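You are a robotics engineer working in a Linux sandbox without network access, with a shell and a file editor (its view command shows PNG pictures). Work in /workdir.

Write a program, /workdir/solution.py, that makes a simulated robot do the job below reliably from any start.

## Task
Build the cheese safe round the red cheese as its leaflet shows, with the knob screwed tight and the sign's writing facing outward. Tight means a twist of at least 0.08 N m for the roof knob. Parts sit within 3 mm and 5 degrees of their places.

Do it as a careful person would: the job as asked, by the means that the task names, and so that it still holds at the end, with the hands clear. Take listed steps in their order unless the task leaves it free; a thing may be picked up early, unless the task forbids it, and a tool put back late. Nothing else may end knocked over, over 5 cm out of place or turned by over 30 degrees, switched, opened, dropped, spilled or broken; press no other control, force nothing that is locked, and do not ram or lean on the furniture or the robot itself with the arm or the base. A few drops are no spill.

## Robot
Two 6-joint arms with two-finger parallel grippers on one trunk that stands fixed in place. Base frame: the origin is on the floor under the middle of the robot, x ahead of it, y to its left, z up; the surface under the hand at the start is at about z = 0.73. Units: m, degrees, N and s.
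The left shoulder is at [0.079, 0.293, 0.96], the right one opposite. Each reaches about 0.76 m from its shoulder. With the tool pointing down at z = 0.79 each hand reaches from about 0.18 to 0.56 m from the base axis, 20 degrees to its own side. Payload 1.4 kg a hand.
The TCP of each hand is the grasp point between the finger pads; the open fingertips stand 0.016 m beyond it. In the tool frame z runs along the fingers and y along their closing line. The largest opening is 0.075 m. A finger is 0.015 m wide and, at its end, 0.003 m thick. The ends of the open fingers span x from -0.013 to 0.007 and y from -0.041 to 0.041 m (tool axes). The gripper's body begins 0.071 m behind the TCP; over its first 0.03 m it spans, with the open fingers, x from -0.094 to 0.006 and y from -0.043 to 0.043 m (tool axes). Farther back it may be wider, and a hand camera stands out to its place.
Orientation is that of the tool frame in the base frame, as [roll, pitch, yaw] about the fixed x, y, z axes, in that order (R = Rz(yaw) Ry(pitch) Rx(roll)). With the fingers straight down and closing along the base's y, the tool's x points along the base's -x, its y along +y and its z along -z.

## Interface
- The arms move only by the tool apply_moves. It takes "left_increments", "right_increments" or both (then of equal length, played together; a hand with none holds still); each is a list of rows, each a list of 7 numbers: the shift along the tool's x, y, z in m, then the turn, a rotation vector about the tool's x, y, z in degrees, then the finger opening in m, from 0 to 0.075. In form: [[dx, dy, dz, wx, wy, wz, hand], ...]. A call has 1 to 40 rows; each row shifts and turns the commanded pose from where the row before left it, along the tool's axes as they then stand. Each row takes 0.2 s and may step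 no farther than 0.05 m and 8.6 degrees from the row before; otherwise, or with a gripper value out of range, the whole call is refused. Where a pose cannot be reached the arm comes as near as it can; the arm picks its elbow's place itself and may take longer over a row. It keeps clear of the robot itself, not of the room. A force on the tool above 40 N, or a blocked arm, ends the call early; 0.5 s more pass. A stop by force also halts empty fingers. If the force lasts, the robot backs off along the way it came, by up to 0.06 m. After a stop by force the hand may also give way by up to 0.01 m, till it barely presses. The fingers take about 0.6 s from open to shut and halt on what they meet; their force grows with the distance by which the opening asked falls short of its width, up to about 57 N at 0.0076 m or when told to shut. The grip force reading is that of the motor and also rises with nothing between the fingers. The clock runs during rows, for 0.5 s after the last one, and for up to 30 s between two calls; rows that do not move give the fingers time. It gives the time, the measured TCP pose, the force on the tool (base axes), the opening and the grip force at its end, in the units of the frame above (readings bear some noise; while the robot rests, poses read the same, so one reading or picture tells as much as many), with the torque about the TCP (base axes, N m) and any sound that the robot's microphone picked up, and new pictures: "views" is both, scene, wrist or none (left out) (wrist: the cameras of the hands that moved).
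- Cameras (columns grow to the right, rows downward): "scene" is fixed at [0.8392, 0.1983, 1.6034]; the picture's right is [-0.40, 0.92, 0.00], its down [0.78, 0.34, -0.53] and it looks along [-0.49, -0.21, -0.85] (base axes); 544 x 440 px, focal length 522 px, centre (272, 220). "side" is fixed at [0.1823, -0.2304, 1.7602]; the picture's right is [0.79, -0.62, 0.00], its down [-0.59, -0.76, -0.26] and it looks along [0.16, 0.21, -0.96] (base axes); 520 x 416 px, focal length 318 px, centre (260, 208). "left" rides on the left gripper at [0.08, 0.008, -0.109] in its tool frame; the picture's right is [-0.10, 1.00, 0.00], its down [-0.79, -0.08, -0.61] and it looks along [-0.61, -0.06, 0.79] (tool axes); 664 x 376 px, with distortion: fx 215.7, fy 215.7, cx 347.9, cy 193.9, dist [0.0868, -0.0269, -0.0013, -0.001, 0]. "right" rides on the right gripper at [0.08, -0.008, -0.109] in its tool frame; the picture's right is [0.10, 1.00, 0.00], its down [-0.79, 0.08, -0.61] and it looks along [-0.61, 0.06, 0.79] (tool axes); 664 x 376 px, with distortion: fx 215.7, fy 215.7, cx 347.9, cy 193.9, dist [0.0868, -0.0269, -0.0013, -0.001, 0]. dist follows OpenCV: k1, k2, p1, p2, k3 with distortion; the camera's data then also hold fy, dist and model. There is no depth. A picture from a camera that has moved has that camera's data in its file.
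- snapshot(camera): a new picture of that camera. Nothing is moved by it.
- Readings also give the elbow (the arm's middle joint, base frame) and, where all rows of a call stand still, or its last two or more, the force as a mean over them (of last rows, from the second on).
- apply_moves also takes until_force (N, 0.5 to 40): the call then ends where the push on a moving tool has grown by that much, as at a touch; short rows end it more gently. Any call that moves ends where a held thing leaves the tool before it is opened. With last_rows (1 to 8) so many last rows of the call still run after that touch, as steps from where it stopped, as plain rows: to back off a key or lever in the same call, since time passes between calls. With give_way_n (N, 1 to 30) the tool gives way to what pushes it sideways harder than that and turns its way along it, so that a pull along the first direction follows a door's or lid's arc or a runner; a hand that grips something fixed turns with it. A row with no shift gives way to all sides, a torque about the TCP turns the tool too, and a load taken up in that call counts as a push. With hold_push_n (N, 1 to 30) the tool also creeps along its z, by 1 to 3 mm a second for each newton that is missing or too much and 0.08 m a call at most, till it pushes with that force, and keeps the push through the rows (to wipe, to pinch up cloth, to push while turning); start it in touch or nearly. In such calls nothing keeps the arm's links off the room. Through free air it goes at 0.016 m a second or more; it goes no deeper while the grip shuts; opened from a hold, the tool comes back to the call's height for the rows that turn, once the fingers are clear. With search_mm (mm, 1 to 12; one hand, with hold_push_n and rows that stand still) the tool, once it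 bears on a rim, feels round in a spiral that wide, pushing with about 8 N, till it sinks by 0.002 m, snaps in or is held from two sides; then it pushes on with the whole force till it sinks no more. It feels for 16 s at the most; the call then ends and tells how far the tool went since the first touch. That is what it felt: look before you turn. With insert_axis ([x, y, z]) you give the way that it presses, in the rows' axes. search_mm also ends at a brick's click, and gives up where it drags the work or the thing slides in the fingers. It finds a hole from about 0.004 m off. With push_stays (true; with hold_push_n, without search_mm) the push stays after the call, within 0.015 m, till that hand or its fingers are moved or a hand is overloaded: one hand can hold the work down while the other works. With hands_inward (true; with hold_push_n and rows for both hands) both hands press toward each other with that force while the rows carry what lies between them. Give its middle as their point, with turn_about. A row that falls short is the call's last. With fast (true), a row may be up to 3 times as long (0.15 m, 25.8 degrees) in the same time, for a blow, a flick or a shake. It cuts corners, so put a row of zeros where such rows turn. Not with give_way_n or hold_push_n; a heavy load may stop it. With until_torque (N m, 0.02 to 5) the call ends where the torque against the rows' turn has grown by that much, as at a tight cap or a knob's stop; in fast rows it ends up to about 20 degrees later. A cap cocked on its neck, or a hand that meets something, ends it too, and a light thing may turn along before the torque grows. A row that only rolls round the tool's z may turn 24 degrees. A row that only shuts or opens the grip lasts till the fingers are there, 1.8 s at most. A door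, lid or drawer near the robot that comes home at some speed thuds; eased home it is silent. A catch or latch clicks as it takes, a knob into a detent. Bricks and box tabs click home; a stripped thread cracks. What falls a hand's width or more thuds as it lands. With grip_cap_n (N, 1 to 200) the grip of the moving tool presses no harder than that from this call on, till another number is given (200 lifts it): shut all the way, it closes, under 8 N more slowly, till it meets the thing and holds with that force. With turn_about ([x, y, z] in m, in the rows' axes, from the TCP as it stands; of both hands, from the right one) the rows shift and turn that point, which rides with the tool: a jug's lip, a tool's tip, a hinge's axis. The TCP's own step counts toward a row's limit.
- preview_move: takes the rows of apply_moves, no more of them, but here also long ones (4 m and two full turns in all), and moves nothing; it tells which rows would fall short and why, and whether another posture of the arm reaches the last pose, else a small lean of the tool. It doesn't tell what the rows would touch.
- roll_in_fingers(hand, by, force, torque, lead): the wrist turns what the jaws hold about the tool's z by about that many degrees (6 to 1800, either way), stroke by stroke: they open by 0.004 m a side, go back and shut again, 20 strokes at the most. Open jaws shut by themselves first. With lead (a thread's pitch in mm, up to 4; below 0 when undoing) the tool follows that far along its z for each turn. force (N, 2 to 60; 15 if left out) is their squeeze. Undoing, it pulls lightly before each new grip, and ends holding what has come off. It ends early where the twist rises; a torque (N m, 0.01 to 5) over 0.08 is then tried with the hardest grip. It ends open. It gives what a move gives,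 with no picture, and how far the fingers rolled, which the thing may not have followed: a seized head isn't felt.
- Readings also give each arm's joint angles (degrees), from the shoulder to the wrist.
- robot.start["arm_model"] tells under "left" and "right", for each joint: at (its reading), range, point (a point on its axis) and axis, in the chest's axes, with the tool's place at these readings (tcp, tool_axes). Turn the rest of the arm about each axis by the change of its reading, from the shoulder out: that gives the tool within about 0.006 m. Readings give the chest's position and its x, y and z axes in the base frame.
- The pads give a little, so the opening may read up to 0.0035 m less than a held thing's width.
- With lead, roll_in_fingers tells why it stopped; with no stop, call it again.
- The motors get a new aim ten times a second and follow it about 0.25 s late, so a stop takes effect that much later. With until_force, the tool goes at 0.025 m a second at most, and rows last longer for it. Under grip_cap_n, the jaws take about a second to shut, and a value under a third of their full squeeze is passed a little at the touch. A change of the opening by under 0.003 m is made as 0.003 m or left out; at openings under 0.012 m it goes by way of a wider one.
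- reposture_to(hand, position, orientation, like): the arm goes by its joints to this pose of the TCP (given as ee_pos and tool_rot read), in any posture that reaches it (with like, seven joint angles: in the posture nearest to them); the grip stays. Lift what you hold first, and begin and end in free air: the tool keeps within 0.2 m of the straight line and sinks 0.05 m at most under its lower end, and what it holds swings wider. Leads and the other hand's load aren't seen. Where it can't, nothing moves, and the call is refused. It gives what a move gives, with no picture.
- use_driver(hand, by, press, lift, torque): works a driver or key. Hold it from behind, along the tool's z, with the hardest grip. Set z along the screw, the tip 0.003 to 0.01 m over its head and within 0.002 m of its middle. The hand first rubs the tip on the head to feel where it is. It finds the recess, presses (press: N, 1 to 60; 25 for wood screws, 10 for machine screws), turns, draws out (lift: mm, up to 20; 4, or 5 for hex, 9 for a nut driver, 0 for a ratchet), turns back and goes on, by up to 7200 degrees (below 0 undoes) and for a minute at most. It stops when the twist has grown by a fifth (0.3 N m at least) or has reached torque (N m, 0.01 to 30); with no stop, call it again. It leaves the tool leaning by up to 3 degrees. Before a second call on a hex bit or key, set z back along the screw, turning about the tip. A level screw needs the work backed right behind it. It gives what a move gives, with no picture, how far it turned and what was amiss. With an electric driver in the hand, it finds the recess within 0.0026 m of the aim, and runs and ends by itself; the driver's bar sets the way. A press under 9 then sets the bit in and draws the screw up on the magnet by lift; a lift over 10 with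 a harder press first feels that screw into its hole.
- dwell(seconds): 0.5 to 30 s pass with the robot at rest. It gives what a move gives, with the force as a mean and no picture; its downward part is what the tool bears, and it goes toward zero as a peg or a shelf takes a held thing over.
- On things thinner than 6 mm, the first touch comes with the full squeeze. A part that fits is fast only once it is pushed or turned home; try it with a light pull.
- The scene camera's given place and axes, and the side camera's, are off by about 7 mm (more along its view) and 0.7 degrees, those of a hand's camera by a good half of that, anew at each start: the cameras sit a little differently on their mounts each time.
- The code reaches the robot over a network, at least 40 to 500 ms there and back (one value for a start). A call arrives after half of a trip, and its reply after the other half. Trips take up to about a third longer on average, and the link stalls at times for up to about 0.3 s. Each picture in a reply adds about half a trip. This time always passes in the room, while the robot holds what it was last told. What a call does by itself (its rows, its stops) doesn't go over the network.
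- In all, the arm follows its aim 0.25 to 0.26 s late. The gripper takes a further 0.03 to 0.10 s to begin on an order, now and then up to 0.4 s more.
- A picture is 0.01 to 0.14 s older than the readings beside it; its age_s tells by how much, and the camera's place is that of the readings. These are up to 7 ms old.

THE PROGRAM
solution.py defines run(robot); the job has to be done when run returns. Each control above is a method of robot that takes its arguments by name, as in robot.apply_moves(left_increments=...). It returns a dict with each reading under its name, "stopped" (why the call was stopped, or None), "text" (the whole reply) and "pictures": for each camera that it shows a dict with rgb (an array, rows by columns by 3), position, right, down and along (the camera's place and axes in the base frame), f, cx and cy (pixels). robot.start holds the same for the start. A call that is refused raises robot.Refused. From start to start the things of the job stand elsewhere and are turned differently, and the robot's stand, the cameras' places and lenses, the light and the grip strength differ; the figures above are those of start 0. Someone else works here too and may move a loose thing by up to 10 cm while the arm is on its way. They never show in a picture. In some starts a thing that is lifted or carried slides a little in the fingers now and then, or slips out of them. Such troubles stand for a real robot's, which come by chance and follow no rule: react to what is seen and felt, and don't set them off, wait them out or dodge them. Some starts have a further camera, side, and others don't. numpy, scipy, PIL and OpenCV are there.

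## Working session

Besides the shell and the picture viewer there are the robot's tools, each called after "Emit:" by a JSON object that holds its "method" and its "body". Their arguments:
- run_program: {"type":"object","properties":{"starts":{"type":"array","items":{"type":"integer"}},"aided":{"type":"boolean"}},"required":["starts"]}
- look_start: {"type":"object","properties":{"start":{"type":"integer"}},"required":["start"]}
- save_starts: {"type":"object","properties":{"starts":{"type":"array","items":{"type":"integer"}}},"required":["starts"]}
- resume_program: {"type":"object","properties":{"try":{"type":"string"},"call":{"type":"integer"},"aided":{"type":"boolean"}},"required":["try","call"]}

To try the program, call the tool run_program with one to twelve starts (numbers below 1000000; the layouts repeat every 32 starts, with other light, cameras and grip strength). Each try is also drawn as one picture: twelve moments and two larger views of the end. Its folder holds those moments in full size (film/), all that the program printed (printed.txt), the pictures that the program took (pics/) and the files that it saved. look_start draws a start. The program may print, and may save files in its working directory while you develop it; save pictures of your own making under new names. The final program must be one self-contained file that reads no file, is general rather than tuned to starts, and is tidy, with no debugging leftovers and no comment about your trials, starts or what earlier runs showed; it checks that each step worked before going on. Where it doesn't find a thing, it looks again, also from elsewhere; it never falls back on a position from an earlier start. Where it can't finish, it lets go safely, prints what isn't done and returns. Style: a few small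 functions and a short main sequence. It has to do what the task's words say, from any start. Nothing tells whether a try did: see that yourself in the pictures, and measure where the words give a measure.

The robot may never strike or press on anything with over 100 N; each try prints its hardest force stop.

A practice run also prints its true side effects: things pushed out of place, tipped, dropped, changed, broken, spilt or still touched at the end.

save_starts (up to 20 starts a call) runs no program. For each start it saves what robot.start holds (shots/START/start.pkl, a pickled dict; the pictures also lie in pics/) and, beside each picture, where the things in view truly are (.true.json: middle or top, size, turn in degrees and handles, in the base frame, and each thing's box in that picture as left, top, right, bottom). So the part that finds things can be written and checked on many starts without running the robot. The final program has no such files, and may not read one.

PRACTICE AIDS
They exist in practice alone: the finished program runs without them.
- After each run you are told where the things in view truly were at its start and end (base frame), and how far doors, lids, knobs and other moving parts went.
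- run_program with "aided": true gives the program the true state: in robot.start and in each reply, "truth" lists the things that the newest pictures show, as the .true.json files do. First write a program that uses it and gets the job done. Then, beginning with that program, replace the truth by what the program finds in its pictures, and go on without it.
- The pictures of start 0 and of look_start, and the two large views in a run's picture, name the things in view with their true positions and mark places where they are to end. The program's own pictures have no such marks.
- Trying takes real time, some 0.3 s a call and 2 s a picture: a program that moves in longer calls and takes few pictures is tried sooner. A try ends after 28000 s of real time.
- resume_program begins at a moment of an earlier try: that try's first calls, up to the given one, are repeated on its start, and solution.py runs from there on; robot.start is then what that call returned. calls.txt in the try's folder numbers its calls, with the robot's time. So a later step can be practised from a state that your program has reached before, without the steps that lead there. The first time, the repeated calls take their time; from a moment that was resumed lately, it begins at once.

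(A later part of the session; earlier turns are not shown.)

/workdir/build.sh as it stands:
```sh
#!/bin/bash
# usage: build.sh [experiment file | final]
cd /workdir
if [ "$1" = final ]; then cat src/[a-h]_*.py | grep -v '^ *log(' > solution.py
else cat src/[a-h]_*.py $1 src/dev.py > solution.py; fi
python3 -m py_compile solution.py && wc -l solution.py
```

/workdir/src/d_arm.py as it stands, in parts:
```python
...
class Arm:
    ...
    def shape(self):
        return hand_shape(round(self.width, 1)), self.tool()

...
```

Emit:
{"method": "run_program", "body": {"starts": [100,107,112,120,117,109,101,128,127,124,119,122]}}

```text
start 100: the program ran to its end; ended at 1392 s after 685 calls; force stops 0; side effects: none; picture: runs/034_start100/film.png
truly, at the start (base frame, m): corner post middle [0.605, 0.285, 0.802], turned -90.0 degrees; corner post middle [0.605, 0.227, 0.802], turned 0.0 degrees; corner post middle [0.605, 0.169, 0.802], turned -90.0 degrees; corner post middle [0.605, 0.111, 0.802], turned -180.0 degrees; fly screen middle [0.365, 0.23, 0.79], turned -90.0 degrees; fly screen middle [0.411, 0.23, 0.79], turned -90.0 degrees; fly screen middle [0.457, 0.23, 0.79], turned -90.0 degrees; fly screen middle [0.503, 0.23, 0.79], turned -90.0 degrees; cheese dish middle [0.39, -0.175, 0.75], turned -90.0 degrees; waxed cheese truckle middle [0.406, -0.366, 0.755], turned 163.0 degrees; cheese safe roof middle [0.565, -0.24, 0.763], turned -90.0 degrees; slate sign middle [0.36, 0.095, 0.765], turned -90.0 degrees; roof knob middle [0.366, 0.027, 0.755], turned 142.0 degrees; cheese safe base middle [0.524, -0.022, 0.754], turned -90.0 degrees; green work board middle [0.49, -0.01, 0.745], turned -90.0 degrees
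truly, at the end (base frame, m): corner post middle [0.534, 0.112, 0.808], turned -180.0 degrees; corner post middle [0.409, -0.012, 0.808], turned 0.0 degrees; corner post middle [0.41, 0.112, 0.808], turned -90.0 degrees; corner post middle [0.533, -0.012, 0.808], turned 90.0 degrees; fly screen middle [0.409, 0.051, 0.811], turned -91.0 degrees; fly screen middle [0.472, 0.112, 0.811], turned -1.0 degrees; fly screen middle [0.47, -0.012, 0.811], turned -1.0 degrees; fly screen middle [0.533, 0.049, 0.811], turned -91.0 degrees; cheese dish middle [0.472, 0.049, 0.774], turned -97.0 degrees; waxed cheese truckle middle [0.471, 0.051, 0.789], turned 159.0 degrees; cheese safe roof middle [0.471, 0.05, 0.871], turned -91.0 degrees; slate sign middle [0.383, 0.049, 0.771], turned -90.0 degrees; roof knob middle [0.471, 0.05, 0.886], turned -162.0 degrees; cheese safe base middle [0.461, 0.05, 0.754], turned -90.0 degrees; green work board middle [0.49, -0.01, 0.745], turned -90.0 degrees

start 107: the program ran to its end; ended at 1549 s after 764 calls; force stops 0; side effects: none; picture: runs/034_start107/film.png
truly, at the start (base frame, m): corner post middle [0.605, 0.235, 0.802], turned -90.0 degrees; corner post middle [0.605, 0.177, 0.802], turned 0.0 degrees; corner post middle [0.605, 0.119, 0.802], turned -90.0 degrees; corner post middle [0.605, 0.061, 0.802], turned 180.0 degrees; fly screen middle [0.365, 0.18, 0.79], turned -90.0 degrees; fly screen middle [0.411, 0.18, 0.79], turned -90.0 degrees; fly screen middle [0.457, 0.18, 0.79], turned -90.0 degrees; fly screen middle [0.503, 0.18, 0.79], turned -90.0 degrees; cheese dish middle [0.378, -0.238, 0.75], turned -4.0 degrees; waxed cheese truckle middle [0.411, -0.422, 0.751], turned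 4.0 degrees; cheese safe roof middle [0.565, -0.29, 0.763], turned -90.0 degrees; slate sign middle [0.36, 0.045, 0.765], turned -90.0 degrees; roof knob middle [0.397, 0.092, 0.755], turned -170.0 degrees; cheese safe base middle [0.524, -0.072, 0.754], turned -90.0 degrees; green work board middle [0.49, -0.06, 0.745], turned -90.0 degrees
truly, at the end (base frame, m): corner post middle [0.535, 0.06, 0.808], turned 179.0 degrees; corner post middle [0.408, -0.061, 0.808], turned -1.0 degrees; corner post middle [0.411, 0.063, 0.808], turned -91.0 degrees; corner post middle [0.532, -0.064, 0.808], turned 89.0 degrees; fly screen middle [0.409, 0.001, 0.811], turned -92.0 degrees; fly screen middle [0.473, 0.062, 0.811], turned -2.0 degrees; fly screen middle [0.469, -0.062, 0.811], turned -2.0 degrees; fly screen middle [0.533, -0.002, 0.811], turned -92.0 degrees; cheese dish middle [0.472, -0.002, 0.774], turned -3.0 degrees; waxed cheese truckle middle [0.471, -0.001, 0.789], turned 3.0 degrees; cheese safe roof middle [0.471, 0.0, 0.871], turned -92.0 degrees; slate sign middle [0.381, 0.0, 0.771], turned -91.0 degrees; roof knob middle [0.471, 0.0, 0.886], turned -150.0 degrees; cheese safe base middle [0.461, 0.0, 0.754], turned -91.0 degrees; green work board middle [0.49, -0.06, 0.745], turned -90.0 degrees

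start 112: the program ran to its end; ended at 1334 s after 669 calls; force stops 0; side effects: none; picture: runs/034_start112/film.png
truly, at the start (base frame, m): corner post middle [0.605, 0.185, 0.802], turned -90.0 degrees; corner post middle [0.605, 0.127, 0.802], turned 0.0 degrees; corner post middle [0.605, 0.069, 0.802], turned -90.0 degrees; corner post middle [0.605, 0.011, 0.802], turned -180.0 degrees; fly screen middle [0.365, 0.13, 0.79], turned -90.0 degrees; fly screen middle [0.411, 0.13, 0.79], turned -90.0 degrees; fly screen middle [0.457, 0.13, 0.79], turned -90.0 degrees; fly screen middle [0.503, 0.13, 0.79], turned -90.0 degrees; cheese dish middle [0.39, -0.275, 0.75], turned -90.0 degrees; waxed cheese truckle middle [0.45, -0.47, 0.751], turned -62.0 degrees; cheese safe roof middle [0.565, -0.34, 0.763], turned -90.0 degrees; slate sign middle [0.36, -0.005, 0.765], turned -90.0 degrees; roof knob middle [0.314, -0.038, 0.745], turned -130.0 degrees; green work board middle [0.49, -0.11, 0.745], turned -90.0 degrees; cheese safe base middle [0.525, -0.122, 0.754], turned -90.0 degrees
truly, at the end (base frame, m): corner post middle [0.536, 0.01, 0.808], turned 179.0 degrees; corner post middle [0.41, -0.111, 0.808], turned 0.0 degrees; corner post middle [0.412, 0.013, 0.808], turned -91.0 degrees; corner post middle [0.533, -0.114, 0.808], turned 89.0 degrees; fly screen middle [0.411, -0.048, 0.811], turned -92.0 degrees; fly screen middle [0.475, 0.012, 0.811], turned -2.0 degrees; fly screen middle [0.471, -0.112, 0.811], turned -2.0 degrees; fly screen middle [0.535, -0.053, 0.811], turned -92.0 degrees; cheese dish middle [0.474, -0.052, 0.774], turned -92.0 degrees; waxed cheese truckle middle [0.474, -0.053, 0.789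], turned -64.0 degrees; cheese safe roof middle [0.473, -0.05, 0.871], turned -92.0 degrees; slate sign middle [0.383, -0.048, 0.771], turned -91.0 degrees; roof knob middle [0.473, -0.05, 0.886], turned -102.0 degrees; cheese safe base middle [0.462, -0.05, 0.754], turned -91.0 degrees; green work board middle [0.49, -0.11, 0.745], turned -90.0 degrees
Trouble: the fingertip does not go into the socket.
Trouble: the cheese is not where it was.

start 120: the program ran to its end; ended at 1408 s after 711 calls; force stops 0; side effects: none; picture: runs/034_start120/film.png
truly, at the start (base frame, m): corner post middle [0.505, 0.185, 0.802], turned -90.0 degrees; corner post middle [0.505, 0.127, 0.802], turned 0.0 degrees; corner post middle [0.505, 0.069, 0.802], turned -90.0 degrees; corner post middle [0.505, 0.011, 0.802], turned -180.0 degrees; fly screen middle [0.265, 0.13, 0.79], turned -90.0 degrees; fly screen middle [0.311, 0.13, 0.79], turned -90.0 degrees; fly screen middle [0.357, 0.13, 0.79], turned -90.0 degrees; fly screen middle [0.403, 0.13, 0.79], turned -90.0 degrees; cheese dish middle [0.29, -0.275, 0.75], turned -90.0 degrees; waxed cheese truckle middle [0.317, -0.48, 0.751], turned -168.0 degrees; cheese safe roof middle [0.465, -0.34, 0.763], turned -90.0 degrees; slate sign middle [0.26, -0.005, 0.765], turned -90.0 degrees; roof knob middle [0.228, -0.117, 0.755], turned 102.0 degrees; cheese safe base middle [0.425, -0.122, 0.754], turned -90.0 degrees; green work board middle [0.39, -0.11, 0.745], turned -90.0 degrees; red napkin middle [0.615, 0.398, 0.747], its own corners [[0.594, 0.502, 0.731], [0.522, 0.385, 0.735], [0.606, 0.254, 0.756], [0.717, 0.454, 0.731]], 35% lying open
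truly, at the end (base frame, m): corner post middle [0.498, -0.06, 0.808], turned -180.0 degrees; corner post middle [0.373, -0.184, 0.808], turned 0.0 degrees; corner post middle [0.374, -0.06, 0.808], turned -90.0 degrees; corner post middle [0.497, -0.184, 0.808], turned 90.0 degrees; fly screen middle [0.373, -0.121, 0.811], turned -91.0 degrees; fly screen middle [0.436, -0.06, 0.811], turned -1.0 degrees; fly screen middle [0.434, -0.184, 0.811], turned 179.0 degrees; fly screen middle [0.497, -0.123, 0.811], turned -91.0 degrees; cheese dish middle [0.434, -0.123, 0.774], turned -92.0 degrees; waxed cheese truckle middle [0.433, -0.123, 0.789], turned -135.0 degrees; cheese safe roof middle [0.435, -0.122, 0.871], turned -91.0 degrees; slate sign middle [0.346, -0.121, 0.771], turned -90.0 degrees; roof knob middle [0.435, -0.122, 0.886], turned 70.0 degrees; cheese safe base middle [0.425, -0.122, 0.754], turned -90.0 degrees; green work board middle [0.39, -0.11, 0.745], turned -90.0 degrees
Trouble: the cheese is not seated.
Trouble: the cheese is not seated.
Trouble: stopped in row 6 (right hand): the held thing left the tool; the commanded pose is now the measured one.

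start 117: the program ran to its end; ended at 1601 s after 683 calls; force stops 0; side effects: none; picture: runs/034_start117/film.png
truly, at the start (base frame, m): corner post middle [0.555, 0.335, 0.802], turned -90.0 degrees; corner post middle [0.555, 0.277, 0.802], turned 0.0 degrees; corner post middle [0.555, 0.219, 0.802], turned -90.0 degrees; corner post middle [0.555, 0.161, 0.802], turned -180.0 degrees; fly screen middle [0.315, 0.28, 0.79], turned -90.0 degrees; fly screen middle [0.361, 0.28, 0.79], turned -90.0 degrees; fly screen middle [0.407, 0.28, 0.79], turned -90.0 degrees; fly screen middle [0.453, 0.28, 0.79], turned -90.0 degrees; cheese dish middle [0.34, -0.125, 0.75], turned -90.0 degrees; waxed cheese truckle middle [0.351, -0.331, 0.751], turned -100.0 degrees; cheese safe roof middle [0.515, -0.19, 0.763], turned -90.0 degrees; slate sign middle [0.31, 0.145, 0.765], turned -90.0 degrees; roof knob middle [0.318, -0.024, 0.755], turned -90.0 degrees; cheese safe base middle [0.474, 0.028, 0.754], turned -90.0 degrees; green work board middle [0.44, 0.04, 0.745], turned -90.0 degrees
truly, at the end (base frame, m): corner post middle [0.507, 0.134, 0.808], turned -180.0 degrees; corner post middle [0.384, 0.009, 0.808], turned 1.0 degrees; corner post middle [0.383, 0.133, 0.808], turned -90.0 degrees; corner post middle [0.507, 0.01, 0.808], turned 90.0 degrees; fly screen middle [0.383, 0.072, 0.811], turned -90.0 degrees; fly screen middle [0.446, 0.134, 0.811], turned 0.0 degrees; fly screen middle [0.445, 0.01, 0.811], turned 0.0 degrees; fly screen middle [0.507, 0.071, 0.811], turned -91.0 degrees; cheese dish middle [0.447, 0.071, 0.774], turned -88.0 degrees; waxed cheese truckle middle [0.446, 0.071, 0.789], turned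 -99.0 degrees; cheese safe roof middle [0.445, 0.072, 0.871], turned -91.0 degrees; slate sign middle [0.357, 0.07, 0.771], turned -90.0 degrees; roof knob middle [0.445, 0.072, 0.886], turned -61.0 degrees; cheese safe base middle [0.435, 0.071, 0.754], turned -90.0 degrees; green work board middle [0.44, 0.04, 0.745], turned -90.0 degrees

start 109: the program ran to its end; ended at 2225 s after 1147 calls; force stops 0; side effects: none; picture: runs/034_start109/film.png
truly, at the start (base frame, m): corner post middle [0.555, 0.235, 0.802], turned -90.0 degrees; corner post middle [0.555, 0.177, 0.802], turned 0.0 degrees; corner post middle [0.555, 0.119, 0.802], turned -90.0 degrees; corner post middle [0.555, 0.061, 0.802], turned -180.0 degrees; fly screen middle [0.315, 0.18, 0.79], turned -90.0 degrees; fly screen middle [0.361, 0.18, 0.79], turned -90.0 degrees; fly screen middle [0.407, 0.18, 0.79], turned -90.0 degrees; fly screen middle [0.453, 0.18, 0.79], turned -90.0 degrees; cheese dish middle [0.34, -0.225, 0.75], turned -90.0 degrees; waxed cheese truckle middle [0.284, -0.405, 0.757], turned 2.0 degrees; cheese safe roof middle [0.515, -0.29, 0.763], turned -90.0 degrees; slate sign middle [0.31, 0.045, 0.765], turned -90.0 degrees; roof knob middle [0.263, 0.067, 0.745], turned -80.0 degrees; green work board middle [0.44, -0.06, 0.745], turned -90.0 degrees; cheese safe base middle [0.475, -0.072, 0.754], turned -90.0 degrees
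truly, at the end (base frame, m): corner post middle [0.509, 0.033, 0.808], turned 180.0 degrees; corner post middle [0.384, -0.091, 0.808], turned 0.0 degrees; corner post middle [0.385, 0.034, 0.808], turned -90.0 degrees; corner post middle [0.508, -0.092, 0.808], turned 90.0 degrees; fly screen middle [0.385, -0.028, 0.811], turned -91.0 degrees; fly screen middle [0.448, 0.033, 0.811], turned -1.0 degrees; fly screen middle [0.446, -0.091, 0.811], turned -1.0 degrees; fly screen middle [0.509, -0.03, 0.811], turned -91.0 degrees; cheese dish middle [0.448, -0.03, 0.774], turned -87.0 degrees; waxed cheese truckle middle [0.447, -0.03, 0.789], turned -2.0 degrees; cheese safe roof middle [0.447, -0.029, 0.871], turned -91.0 degrees; slate sign middle [0.358, -0.03, 0.771], turned -90.0 degrees; roof knob middle [0.447, -0.029, 0.886], turned 6.0 degrees; cheese safe base middle [0.436, -0.029, 0.754], turned -90.0 degrees; green work board middle [0.44, -0.06, 0.745], turned -90.0 degrees
Trouble: the screen does not go in.
Trouble: the screen does not go in.

start 101: the program ran to its end; ended at 1724 s after 865 calls; force stops 0; side effects: none; picture: runs/034_start101/film.png
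truly, at the start (base frame, m): corner post middle [0.605, 0.335, 0.802], turned -90.0 degrees; corner post middle [0.605, 0.277, 0.802], turned 0.0 degrees; corner post middle [0.605, 0.219, 0.802], turned -90.0 degrees; corner post middle [0.605, 0.161, 0.802], turned -180.0 degrees; fly screen middle [0.365, 0.28, 0.79], turned -90.0 degrees; fly screen middle [0.411, 0.28, 0.79], turned -90.0 degrees; fly screen middle [0.457, 0.28, 0.79], turned -90.0 degrees; fly screen middle [0.503, 0.28, 0.79], turned -90.0 degrees; cheese dish middle [0.401, -0.114, 0.75], turned 77.0 degrees; waxed cheese truckle middle [0.365, -0.32, 0.751], turned -85.0 degrees; cheese safe roof middle [0.565, -0.19, 0.763], turned -90.0 degrees; slate sign middle [0.36, 0.145, 0.765], turned -90.0 degrees; roof knob middle [0.358, -0.018, 0.755], turned -23.0 degrees; cheese safe base middle [0.524, 0.028, 0.754], turned -90.0 degrees; green work board middle [0.49, 0.04, 0.745], turned -90.0 degrees
truly, at the end (base frame, m): corner post middle [0.534, 0.163, 0.808], turned 180.0 degrees; corner post middle [0.409, 0.04, 0.808], turned 0.0 degrees; corner post middle [0.41, 0.164, 0.808], turned -90.0 degrees; corner post middle [0.533, 0.039, 0.808], turned 90.0 degrees; fly screen middle [0.409, 0.102, 0.811], turned -91.0 degrees; fly screen middle [0.472, 0.163, 0.811], turned -1.0 degrees; fly screen middle [0.47, 0.039, 0.811], turned -1.0 degrees; fly screen middle [0.534, 0.1, 0.811], turned -91.0 degrees; cheese dish middle [0.472, 0.1, 0.774], turned 75.0 degrees; waxed cheese truckle middle [0.471, 0.1, 0.789], turned -86.0 degrees; cheese safe roof middle [0.471, 0.101, 0.871], turned -91.0 degrees; slate sign middle [0.383, 0.101, 0.771], turned -90.0 degrees; roof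 knob middle [0.471, 0.101, 0.886], turned -26.0 degrees; cheese safe base middle [0.461, 0.101, 0.754], turned -90.0 degrees; green work board middle [0.49, 0.04, 0.745], turned -90.0 degrees; cheese safe leaflet middle [0.773, -0.014, 0.863], turned -90.0 degrees
Trouble: the knob is not where it was.

start 128: the program ran to its end; ended at 1468 s after 686 calls; force stops 0; side effects: none; picture: runs/034_start128/film.png
truly, at the start (base frame, m): corner post middle [0.555, 0.285, 0.802], turned -90.0 degrees; corner post middle [0.555, 0.227, 0.802], turned 0.0 degrees; corner post middle [0.555, 0.169, 0.802], turned -90.0 degrees; corner post middle [0.555, 0.111, 0.802], turned -180.0 degrees; fly screen middle [0.315, 0.23, 0.79], turned -90.0 degrees; fly screen middle [0.361, 0.23, 0.79], turned -90.0 degrees; fly screen middle [0.407, 0.23, 0.79], turned -90.0 degrees; fly screen middle [0.453, 0.23, 0.79], turned -90.0 degrees; cheese dish middle [0.34, -0.175, 0.75], turned -90.0 degrees; waxed cheese truckle middle [0.341, -0.38, 0.751], turned -114.0 degrees; cheese safe roof middle [0.515, -0.24, 0.763], turned -90.0 degrees; slate sign middle [0.31, 0.095, 0.765], turned -90.0 degrees; roof knob middle [0.285, -0.022, 0.755], turned 103.0 degrees; cheese safe base middle [0.475, -0.022, 0.754], turned -90.0 degrees; green work board middle [0.44, -0.01, 0.745], turned -90.0 degrees; cheese safe leaflet middle [0.725, 0.049, 0.863], turned -91.0 degrees
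truly, at the end (base frame, m): corner post middle [0.509, 0.082, 0.808], turned 180.0 degrees; corner post middle [0.385, -0.041, 0.808], turned 0.0 degrees; corner post middle [0.385, 0.083, 0.808], turned -90.0 degrees; corner post middle [0.509, -0.042, 0.808], turned 91.0 degrees; fly screen middle [0.385, 0.022, 0.811], turned -91.0 degrees; fly screen middle [0.448, 0.083, 0.811], turned -1.0 degrees; fly screen middle [0.446, -0.041, 0.811], turned -1.0 degrees; fly screen middle [0.509, 0.02, 0.811], turned -91.0 degrees; cheese dish middle [0.448, 0.019, 0.774], turned -94.0 degrees; waxed cheese truckle middle [0.447, 0.021, 0.789], turned -113.0 degrees; cheese safe roof middle [0.447, 0.021, 0.871], turned -91.0 degrees; slate sign middle [0.358, 0.02, 0.771], turned -90.0 degrees; roof knob middle [0.447, 0.021, 0.886], turned 114.0 degrees; cheese safe base middle [0.436, 0.021, 0.754], turned -90.0 degrees; green work board middle [0.44, -0.01, 0.745], turned -90.0 degrees; cheese safe leaflet middle [0.725, 0.049, 0.863], turned -91.0 degrees
Trouble: the right arm fell short.

start 127: the program ran to its end; ended at 1525 s after 664 calls; force stops 0; side effects: none; picture: runs/034_start127/film.png
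truly, at the start (base frame, m): corner post middle [0.605, 0.235, 0.802], turned -90.0 degrees; corner post middle [0.605, 0.177, 0.802], turned 0.0 degrees; corner post middle [0.605, 0.119, 0.802], turned -90.0 degrees; corner post middle [0.605, 0.061, 0.802], turned -180.0 degrees; fly screen middle [0.365, 0.18, 0.79], turned -90.0 degrees; fly screen middle [0.411, 0.18, 0.79], turned -90.0 degrees; fly screen middle [0.457, 0.18, 0.79], turned -90.0 degrees; fly screen middle [0.503, 0.18, 0.79], turned -90.0 degrees; cheese dish middle [0.392, -0.235, 0.75], turned -102.0 degrees; waxed cheese truckle middle [0.361, -0.346, 0.761], turned 154.0 degrees; cheese safe roof middle [0.565, -0.29, 0.763], turned -90.0 degrees; slate sign middle [0.36, 0.045, 0.765], turned -90.0 degrees; roof knob middle [0.312, -0.131, 0.744], turned -75.0 degrees; cheese safe base middle [0.524, -0.072, 0.754], turned -90.0 degrees; green work board middle [0.49, -0.06, 0.745], turned -90.0 degrees
truly, at the end (base frame, m): corner post middle [0.534, 0.061, 0.808], turned 180.0 degrees; corner post middle [0.409, -0.061, 0.808], turned 0.0 degrees; corner post middle [0.41, 0.063, 0.808], turned -90.0 degrees; corner post middle [0.533, -0.063, 0.808], turned 90.0 degrees; fly screen middle [0.409, 0.001, 0.811], turned -91.0 degrees; fly screen middle [0.472, 0.062, 0.811], turned -1.0 degrees; fly screen middle [0.47, -0.062, 0.811], turned -1.0 degrees; fly screen middle [0.533, -0.001, 0.811], turned -91.0 degrees; cheese dish middle [0.472, -0.001, 0.774], turned -71.0 degrees; waxed cheese truckle middle [0.471, -0.001, 0.789], turned 152.0 degrees; cheese safe roof middle [0.471, 0.0, 0.871], turned -91.0 degrees; slate sign middle [0.383, 0.0, 0.771], turned -90.0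 degrees; roof knob middle [0.471, 0.0, 0.886], turned 94.0 degrees; cheese safe base middle [0.461, 0.0, 0.754], turned -90.0 degrees; green work board middle [0.49, -0.06, 0.745], turned -90.0 degrees

start 124: the program ran to its end; ended at 2302 s after 1066 calls; force stops 0; side effects: none; picture: runs/034_start124/film.png
truly, at the start (base frame, m): corner post middle [0.505, 0.185, 0.802], turned -90.0 degrees; corner post middle [0.505, 0.127, 0.802], turned 0.0 degrees; corner post middle [0.505, 0.069, 0.802], turned -90.0 degrees; corner post middle [0.505, 0.011, 0.802], turned -180.0 degrees; fly screen middle [0.265, 0.13, 0.79], turned -90.0 degrees; fly screen middle [0.311, 0.13, 0.79], turned -90.0 degrees; fly screen middle [0.357, 0.13, 0.79], turned -90.0 degrees; fly screen middle [0.403, 0.13, 0.79], turned -90.0 degrees; cheese dish middle [0.29, -0.275, 0.75], turned -90.0 degrees; waxed cheese truckle middle [0.306, -0.469, 0.751], turned -1.0 degrees; cheese safe roof middle [0.465, -0.34, 0.763], turned -90.0 degrees; slate sign middle [0.26, -0.005, 0.765], turned -90.0 degrees; roof knob middle [0.246, -0.192, 0.755], turned 78.0 degrees; cheese safe base middle [0.425, -0.122, 0.754], turned -90.0 degrees; green work board middle [0.39, -0.11, 0.745], turned -90.0 degrees; red napkin middle [0.615, 0.398, 0.747], its own corners [[0.594, 0.502, 0.731], [0.522, 0.385, 0.735], [0.606, 0.254, 0.756], [0.717, 0.454, 0.731]], 35% lying open
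truly, at the end (base frame, m): corner post middle [0.498, -0.061, 0.808], turned 180.0 degrees; corner post middle [0.373, -0.184, 0.808], turned 0.0 degrees; corner post middle [0.374, -0.06, 0.808], turned -90.0 degrees; corner post middle [0.497, -0.185, 0.808], turned 90.0 degrees; fly screen middle [0.374, -0.121, 0.811], turned -91.0 degrees; fly screen middle [0.437, -0.06, 0.811], turned -1.0 degrees; fly screen middle [0.435, -0.184, 0.811], turned 179.0 degrees; fly screen middle [0.498, -0.123, 0.811], turned -91.0 degrees; cheese dish middle [0.436, -0.123, 0.774], turned -98.0 degrees; waxed cheese truckle middle [0.435, -0.123, 0.789], turned 89.0 degrees; cheese safe roof middle [0.436, -0.122, 0.871], turned -91.0 degrees; slate sign middle [0.34, -0.122, 0.787], turned -91.0 degrees; roof knob middle [0.436, -0.122, 0.886], turned 77.0 degrees; cheese safe base middle [0.425, -0.122, 0.754], turned -90.0 degrees; green work board middle [0.391, -0.11, 0.745], turned -90.0 degrees
Trouble: the dish is not where it was.
Trouble: the cheese is not seated.
Trouble: the sign is not where it was.
Trouble: the left arm is at its limits.
Trouble: the sign does not go in.
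Trouble: the left arm fell short.
Trouble: the left arm fell short.
Trouble: the sign is not found.
Trouble: the sign is not found.
Trouble: the sign is not found.
Not done: sign, writing outward.

start 119: the program ran to its end; ended at 1272 s after 643 calls; force stops 0; side effects: none; picture: runs/034_start119/film.png
truly, at the start (base frame, m): corner post middle [0.555, 0.235, 0.802], turned -90.0 degrees; corner post middle [0.555, 0.177, 0.802], turned 0.0 degrees; corner post middle [0.555, 0.119, 0.802], turned -90.0 degrees; corner post middle [0.555, 0.061, 0.802], turned -180.0 degrees; fly screen middle [0.315, 0.18, 0.79], turned -90.0 degrees; fly screen middle [0.361, 0.18, 0.79], turned -90.0 degrees; fly screen middle [0.407, 0.18, 0.79], turned -90.0 degrees; fly screen middle [0.453, 0.18, 0.79], turned -90.0 degrees; cheese dish middle [0.326, -0.17, 0.75], turned -173.0 degrees; waxed cheese truckle middle [0.277, -0.402, 0.758], turned 17.0 degrees; cheese safe roof middle [0.515, -0.29, 0.763], turned -90.0 degrees; slate sign middle [0.31, 0.045, 0.765], turned -90.0 degrees; roof knob middle [0.31, -0.052, 0.755], turned 101.0 degrees; cheese safe base middle [0.475, -0.072, 0.754], turned -90.0 degrees; green work board middle [0.44, -0.06, 0.745], turned -90.0 degrees
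truly, at the end (base frame, m): corner post middle [0.512, 0.03, 0.808], turned -180.0 degrees; corner post middle [0.388, -0.094, 0.808], turned 0.0 degrees; corner post middle [0.388, 0.03, 0.808], turned -90.0 degrees; corner post middle [0.512, -0.094, 0.808], turned 90.0 degrees; fly screen middle [0.388, -0.031, 0.811], turned -91.0 degrees; fly screen middle [0.451, 0.03, 0.811], turned -1.0 degrees; fly screen middle [0.449, -0.094, 0.811], turned -1.0 degrees; fly screen middle [0.512, -0.033, 0.811], turned -91.0 degrees; cheese dish middle [0.45, -0.033, 0.774], turned -174.0 degrees; waxed cheese truckle middle [0.45, -0.032, 0.789], turned 41.0 degrees; cheese safe roof middle [0.45, -0.032, 0.871], turned -91.0 degrees; slate sign middle [0.361, -0.032, 0.771], turned -90.0 degrees; roof knob middle [0.45, -0.032, 0.886], turned 98.0 degrees; cheese safe base middle [0.439, -0.032, 0.754], turned -90.0 degrees; green work board middle [0.44, -0.06, 0.745], turned -90.0 degrees; cheese safe leaflet middle [0.724, -0.002, 0.863], turned -91.0 degrees

start 122: the program ran to its end; ended at 1257 s after 624 calls; force stops 0; side effects: none; picture: runs/034_start122/film.png
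truly, at the start (base frame, m): corner post middle [0.605, 0.285, 0.802], turned -90.0 degrees; corner post middle [0.605, 0.227, 0.802], turned 0.0 degrees; corner post middle [0.605, 0.169, 0.802], turned -90.0 degrees; corner post middle [0.605, 0.111, 0.802], turned 180.0 degrees; fly screen middle [0.365, 0.23, 0.79], turned -90.0 degrees; fly screen middle [0.411, 0.23, 0.79], turned -90.0 degrees; fly screen middle [0.457, 0.23, 0.79], turned -90.0 degrees; fly screen middle [0.503, 0.23, 0.79], turned -90.0 degrees; cheese dish middle [0.403, -0.191, 0.75], turned 155.0 degrees; waxed cheese truckle middle [0.423, -0.317, 0.761], turned 89.0 degrees; cheese safe roof middle [0.565, -0.24, 0.763], turned -90.0 degrees; slate sign middle [0.36, 0.095, 0.765], turned -90.0 degrees; roof knob middle [0.542, 0.143, 0.755], turned -63.0 degrees; cheese safe base middle [0.524, -0.022, 0.754], turned -90.0 degrees; green work board middle [0.49, -0.01, 0.745], turned -90.0 degrees
truly, at the end (base frame, m): corner post middle [0.534, 0.113, 0.808], turned -180.0 degrees; corner post middle [0.409, -0.011, 0.808], turned 0.0 degrees; corner post middle [0.41, 0.113, 0.808], turned -90.0 degrees; corner post middle [0.533, -0.012, 0.808], turned 90.0 degrees; fly screen middle [0.409, 0.052, 0.811], turned -91.0 degrees; fly screen middle [0.472, 0.113, 0.811], turned -1.0 degrees; fly screen middle [0.47, -0.011, 0.811], turned -1.0 degrees; fly screen middle [0.533, 0.05, 0.811], turned -91.0 degrees; cheese dish middle [0.472, 0.049, 0.774], turned 158.0 degrees; waxed cheese truckle middle [0.472, 0.05, 0.789], turned 88.0 degrees; cheese safe roof middle [0.471, 0.051, 0.871], turned -91.0 degrees; slate sign middle [0.383, 0.05, 0.771], turned -90.0 degrees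; roof knob middle [0.471, 0.051, 0.886], turned -178.0 degrees; cheese safe base middle [0.461, 0.051, 0.754], turned -90.0 degrees; green work board middle [0.49, -0.01, 0.745], turned -90.0 degrees
```

```bash
cd /workdir && cp solution.py final_v1.py && cp -r src src_v11 && ls runs/034_start124 | head; ls runs/034_start124/pics | wc -l; ls runs/034_start124/film; sed -n '1,3p;$p' runs/034_start124/calls.txt | cut -c1-200; cat ce.py; cat sm.sh; cat pv.py
```

```text
calls.txt
film
film.png
pics
printed.txt
solution.py
472
00_0s.png
01_55s.png
02_109s.png
03_208s.png
04_342s.png
05_538s.png
06_779s.png
07_962s.png
08_1188s.png
09_1548s.png
10_1908s.png
11_2302s.png
1 3.0 s apply_moves
2 3.9 s apply_moves
3 8.0 s apply_moves
1066 2301.6 s apply_moves
import sys,pickle,glob,numpy as np,re
np.set_printoptions(precision=1,suppress=True,linewidth=200)
for d in sorted(glob.glob('/workdir/runs/'+sys.argv[1]+'*')):
    try: T=pickle.load(open(d+'/truth.pkl','rb'))
    except Exception: continue
    marks={};cur=None
    for l in open(d+'/dev.log'):
        if '=====' in l: cur=l.split('===== ')[1].split(' call')[0].strip()
        m=re.search(r'\] picture (\d+)',l)
        if m: marks[int(m[1])]=cur
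    out={}
    for n,ts in T:
        g=lambda k:next((t for t in ts if k in t[0]),None)
        b,c,di=g('base'),g('truckle'),g('cheese dish')
        if b and c and di and np.hypot(*(c[1]-b[1])[:2])<20 and c[1][2]<62:
            a=np.radians(b[2]+90); ring=b[1][:2]+10.5*np.array([np.cos(a),np.sin(a)])
            out.setdefault(marks[n].split()[0],[]).append(np.r_[c[1][:2]-ring,di[1][:2]-ring])
    print(d[-11:],' '.join('%s%s'%(k[:4],np.mean(v[-3:],0)) for k,v in out.items() if k in('cheese','drawing','post','screen','roof','sign','screwing')))
#!/bin/bash
# sm.sh run : one line per step
d=$(ls -d /workdir/runs/$1 /workdir/runs/$1* 2>/dev/null | head -1)
python3 - $d <<'P'
import sys,re
out='';hops=0
def r(s): return re.sub(r' +',' ',re.sub(r'(\.\d)\d+',r'\1',s)).replace('true-believed','tb').replace('[ ','[')
for l in open(sys.argv[1]+'/dev.log'):
    m=re.match(r'\[(\d+)\] (.*)',l)
    if not m: continue
    c,t=m[1],m[2].strip()
    if t.startswith('hop '): hops+=1; continue
    if hops and t.startswith(('pressed','settled','trouble','=====')): out+=' h%d'%hops; hops=0
    if t.startswith('rim '): out+=' R'+t[4:]; continue
    if t.startswith('tried '): out+=' '+'%.0f'%float(t.split()[1]); continue
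    if t.startswith('twist '): out+=' %.0f'%(100*float(t.split()[1])); continue
    if t.startswith('====='): out+='\n%s@%s'%(t[6:].split(' call')[0],c)
    elif t.startswith('pressed'): out+=' p%s'%r(t).split('[')[1].split()[2]
    elif t.startswith('settled'):
        v=r(t); g=v.split('[')[1].split(']')[0].split(); out+=' s%s(%s)'%(v.split()[2],' '.join(g[:3]))+(' tb'+v.split('tb ')[1].split(' yaw')[0]+'t'+v.split()[-1] if 'tb ' in v else '')
    elif t.startswith('trouble'): out+=' !!@%s %s;'%(c,t[8:60])
    elif t.startswith('stroke stop'): out+=' STOP'+r(t)[11:45]
    elif t.startswith('stroke knob'): out+=' k'+r(t).split('[')[1].split(']')[0].split()[2]
    elif t.startswith('stroke'): out+=' '+r(t).split('[')[2].split(']')[0].split()[-1].replace('0.','.')
    elif t.startswith('travel') and 'spare 0.0' not in t: out+=' T'+t.split()[3]
    elif t.startswith('follow') and abs(float(r(t).split('[')[1].split()[2]))>2.5: out+=' F%s:%s'%(t.split()[1],r(t).split('[')[1].split()[2])
print(out[1:])
P
# viewer: pv.py rundir n1 n2 ... [-c cols] [-s scale] [-r crop] [-n (no marks)]
import sys,pickle,argparse,os,glob,cv2,numpy as np
p=argparse.ArgumentParser();p.add_argument('run');p.add_argument('n',nargs='+');p.add_argument('-c',type=int,default=2);p.add_argument('-s',type=float,default=1);p.add_argument('-r');p.add_argument('-x',action='store_true');p.add_argument('-o',default='/workdir/v/a.png')
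a=p.parse_args()
run=a.run if os.path.isdir(a.run) else sorted(glob.glob('/workdir/runs/'+a.run+'*'))[0]
ns=[]
for s in a.n:
    if '-' in s: x,y=map(int,s.split('-')); ns+=list(range(x,y+1))
    else: ns.append(int(s))
ims=[]
for n in ns:
    im=cv2.imread(f'{run}/p{n:03d}.png')
    if im is None: continue
    x0=y0=0
    if a.r: x0,y0,x1,y1=map(int,a.r.split(',')); im=im[y0:y1,x0:x1]
    im=cv2.resize(im,None,fx=a.s,fy=a.s,interpolation=cv2.INTER_CUBIC)
    f=f'{run}/m{n:03d}.pkl'
    if os.path.exists(f) and not a.x:
        last={}
        for who,px,w in pickle.load(open(f,'rb')): last[who]=(px,w)
        for who,(px,w) in last.items():
            for (u,v),k in zip(px,w):
                c=((0,255,0) if who.startswith('look') else (255,255,0)) if k>.15 else (255,0,255)
                u=int(round((u-x0+.5)*a.s-.5)); v=int(round((v-y0+.5)*a.s-.5))
                if 0<=u<im.shape[1] and 0<=v<im.shape[0]:
                    if a.s>=2: cv2.rectangle(im,(u,v),(u+1,v+1),c,-1)
                    else: im[v,u]=c
    cv2.putText(im,str(n),(3,14),0,.5,(0,255,255),1)
    ims.append(im)
while len(ims)%a.c: ims.append(0*ims[0])
cv2.imwrite(a.o,np.vstack([np.hstack(ims[k:k+a.c]) for k in range(0,len(ims),a.c)]))
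```

View /workdir/runs/034_start124/film.png

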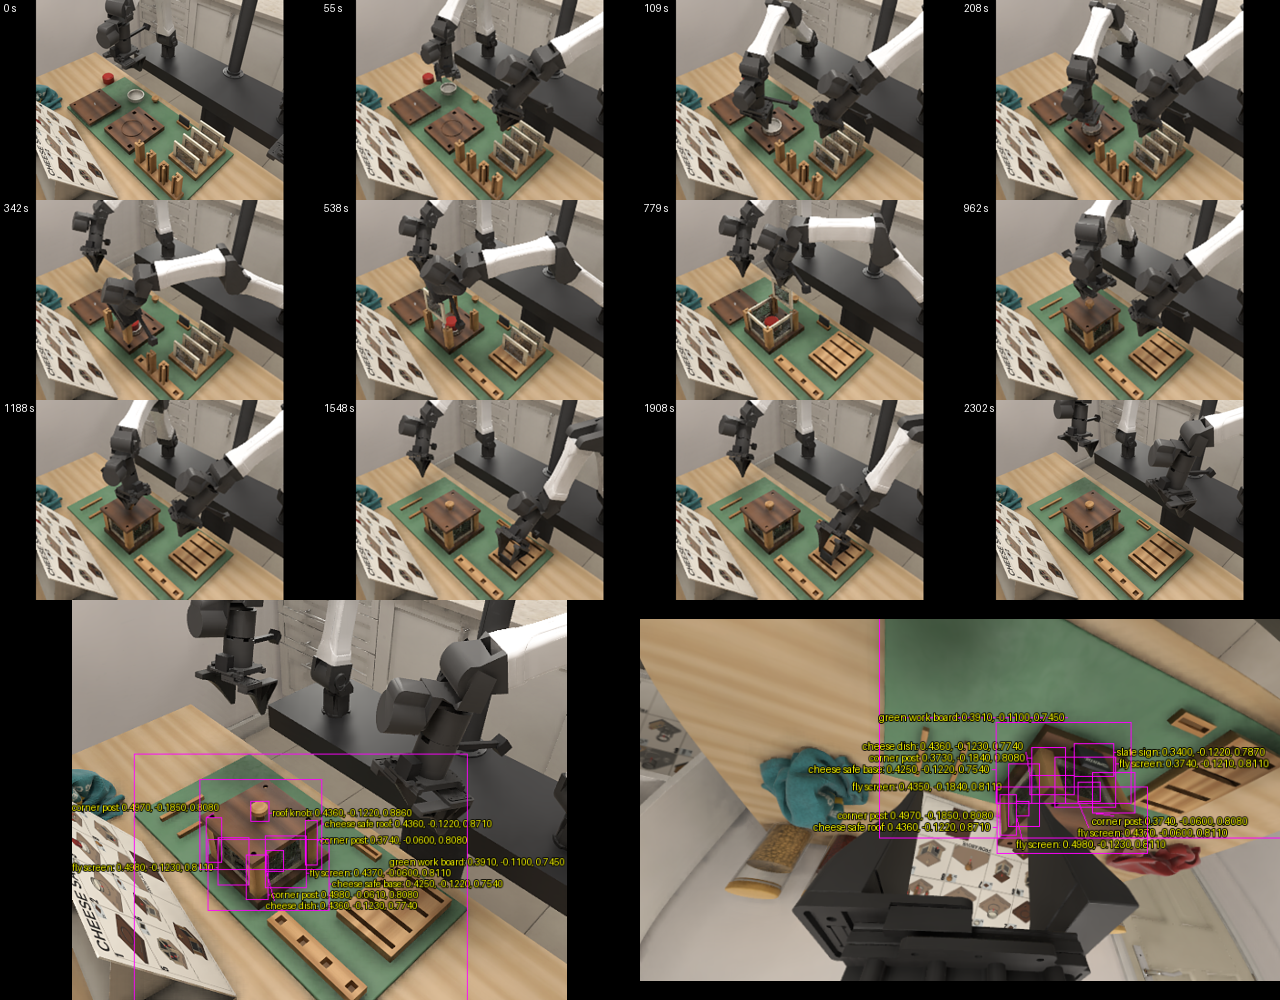

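```bash
cd /workdir && ls runs/034_start124/pics | grep png | tail -125 | tr '\n' ' '; cat > fv.py <<'EOF'
# fv.py run n1 n2 ... : montage of a final run's pictures
import sys,glob,cv2,numpy as np,argparse
p=argparse.ArgumentParser();p.add_argument('run');p.add_argument('n',nargs='+');p.add_argument('-c',type=int,default=3);p.add_argument('-s',type=float,default=.66);p.add_argument('-r')
a=p.parse_args(); ns=[]
for s in a.n:
    if '-' in s: x,y=map(int,s.split('-')); ns+=list(range(x,y+1))
    else: ns.append(int(s))
ims=[]
for n in ns:
    for f in sorted(glob.glob('/workdir/runs/%s/pics/%03d_*.png'%(a.run,n))):
        im=cv2.imread(f)
        if im.shape[1]!=664: continue
        if a.r: x0,y0,x1,y1=map(int,a.r.split(',')); im=im[y0:y1,x0:x1]
        im=cv2.resize(im,None,fx=a.s,fy=a.s,interpolation=cv2.INTER_AREA if a.s<1 else cv2.INTER_CUBIC); cv2.putText(im,f.split('/')[-1][:-4],(3,14),0,.5,(0,255,255),1); ims.append(im)
while len(ims)%a.c: ims.append(0*ims[0])
cv2.imwrite('/workdir/v/a.png',np.vstack([np.hstack(ims[k:k+a.c]) for k in range(0,len(ims),a.c)]))
EOF
```

```text
214_right.png 217_left.png 220_left.png 223_left.png 225_left.png 230_left.png 231_right.png 248_left.png 249_right.png 251_left.png 255_left.png 258_left.png 260_left.png 264_left.png 265_right.png 282_left.png 283_right.png 287_left.png 290_left.png 292_left.png 294_left.png 299_left.png 300_right.png 320_left.png 321_right.png 325_right.png 328_right.png 330_right.png 333_right.png 337_right.png 338_left.png 358_right.png 359_left.png 363_left.png 366_left.png 370_left.png 372_left.png 376_left.png 377_right.png 396_left.png 397_right.png 399_left.png 402_left.png 405_left.png 408_left.png 412_left.png 413_right.png 448_left.png 449_right.png 454_right.png 457_right.png 459_right.png 461_right.png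 465_right.png 466_left.png 476_right.png 477_left.png 478_right.png 480_left.png 482_right.png 484_right.png 486_right.png 489_right.png 492_right.png 494_right.png 499_right.png 500_left.png 506_right.png 512_right.png 522_right.png 523_left.png 526_left.png 527_right.png 531_right.png 534_right.png 576_right.png 577_left.png 580_right.png 621_right.png 622_left.png 625_right.png 655_right.png 656_left.png 670_left.png 677_left.png 678_left.png 679_right.png 681_right.png 683_left.png 684_left.png 689_left.png 692_left.png 695_left.png 697_left.png 701_left.png 702_right.png 720_left.png 721_left.png 724_left.png 727_left.png 730_left.png 732_left.png 736_left.png 737_right.png 745_left.png 746_right.png 783_left.png 784_right.png 821_left.png 822_right.png 859_left.png 860_right.png 897_left.png 898_right.png 934_left.png 935_right.png 976_left.png 977_left.png 981_left.png 984_left.png 987_left.png 990_left.png 994_left.png 995_right.png 999_left.png 
```

```bash
cd /workdir && python3 fv.py 034_start124 670-784 -c 4 -s .55
```

```text
(no output)
```

View /workdir/v/a.png

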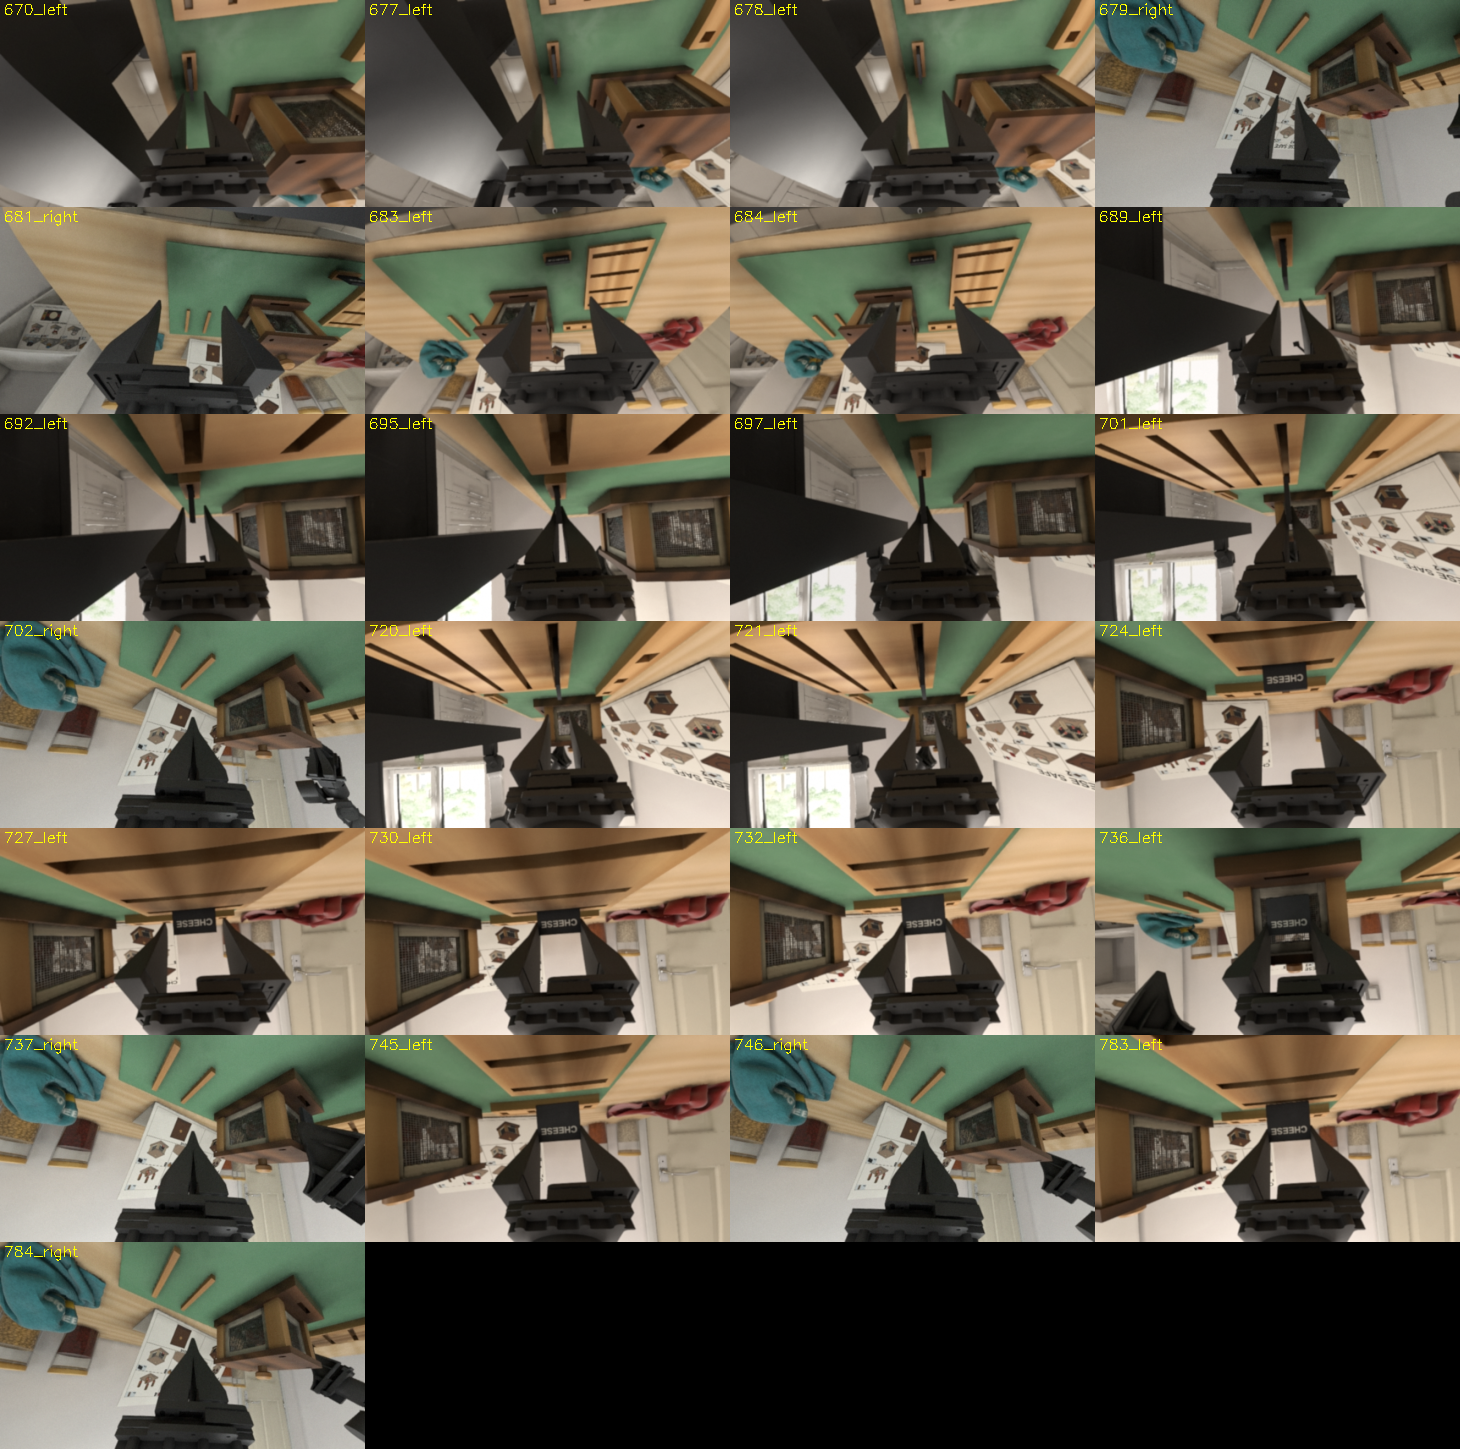

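```bash
cd /workdir && cat o.py && ./build.sh o.py
```

```text
OPT = dict()
1603 solution.py
```

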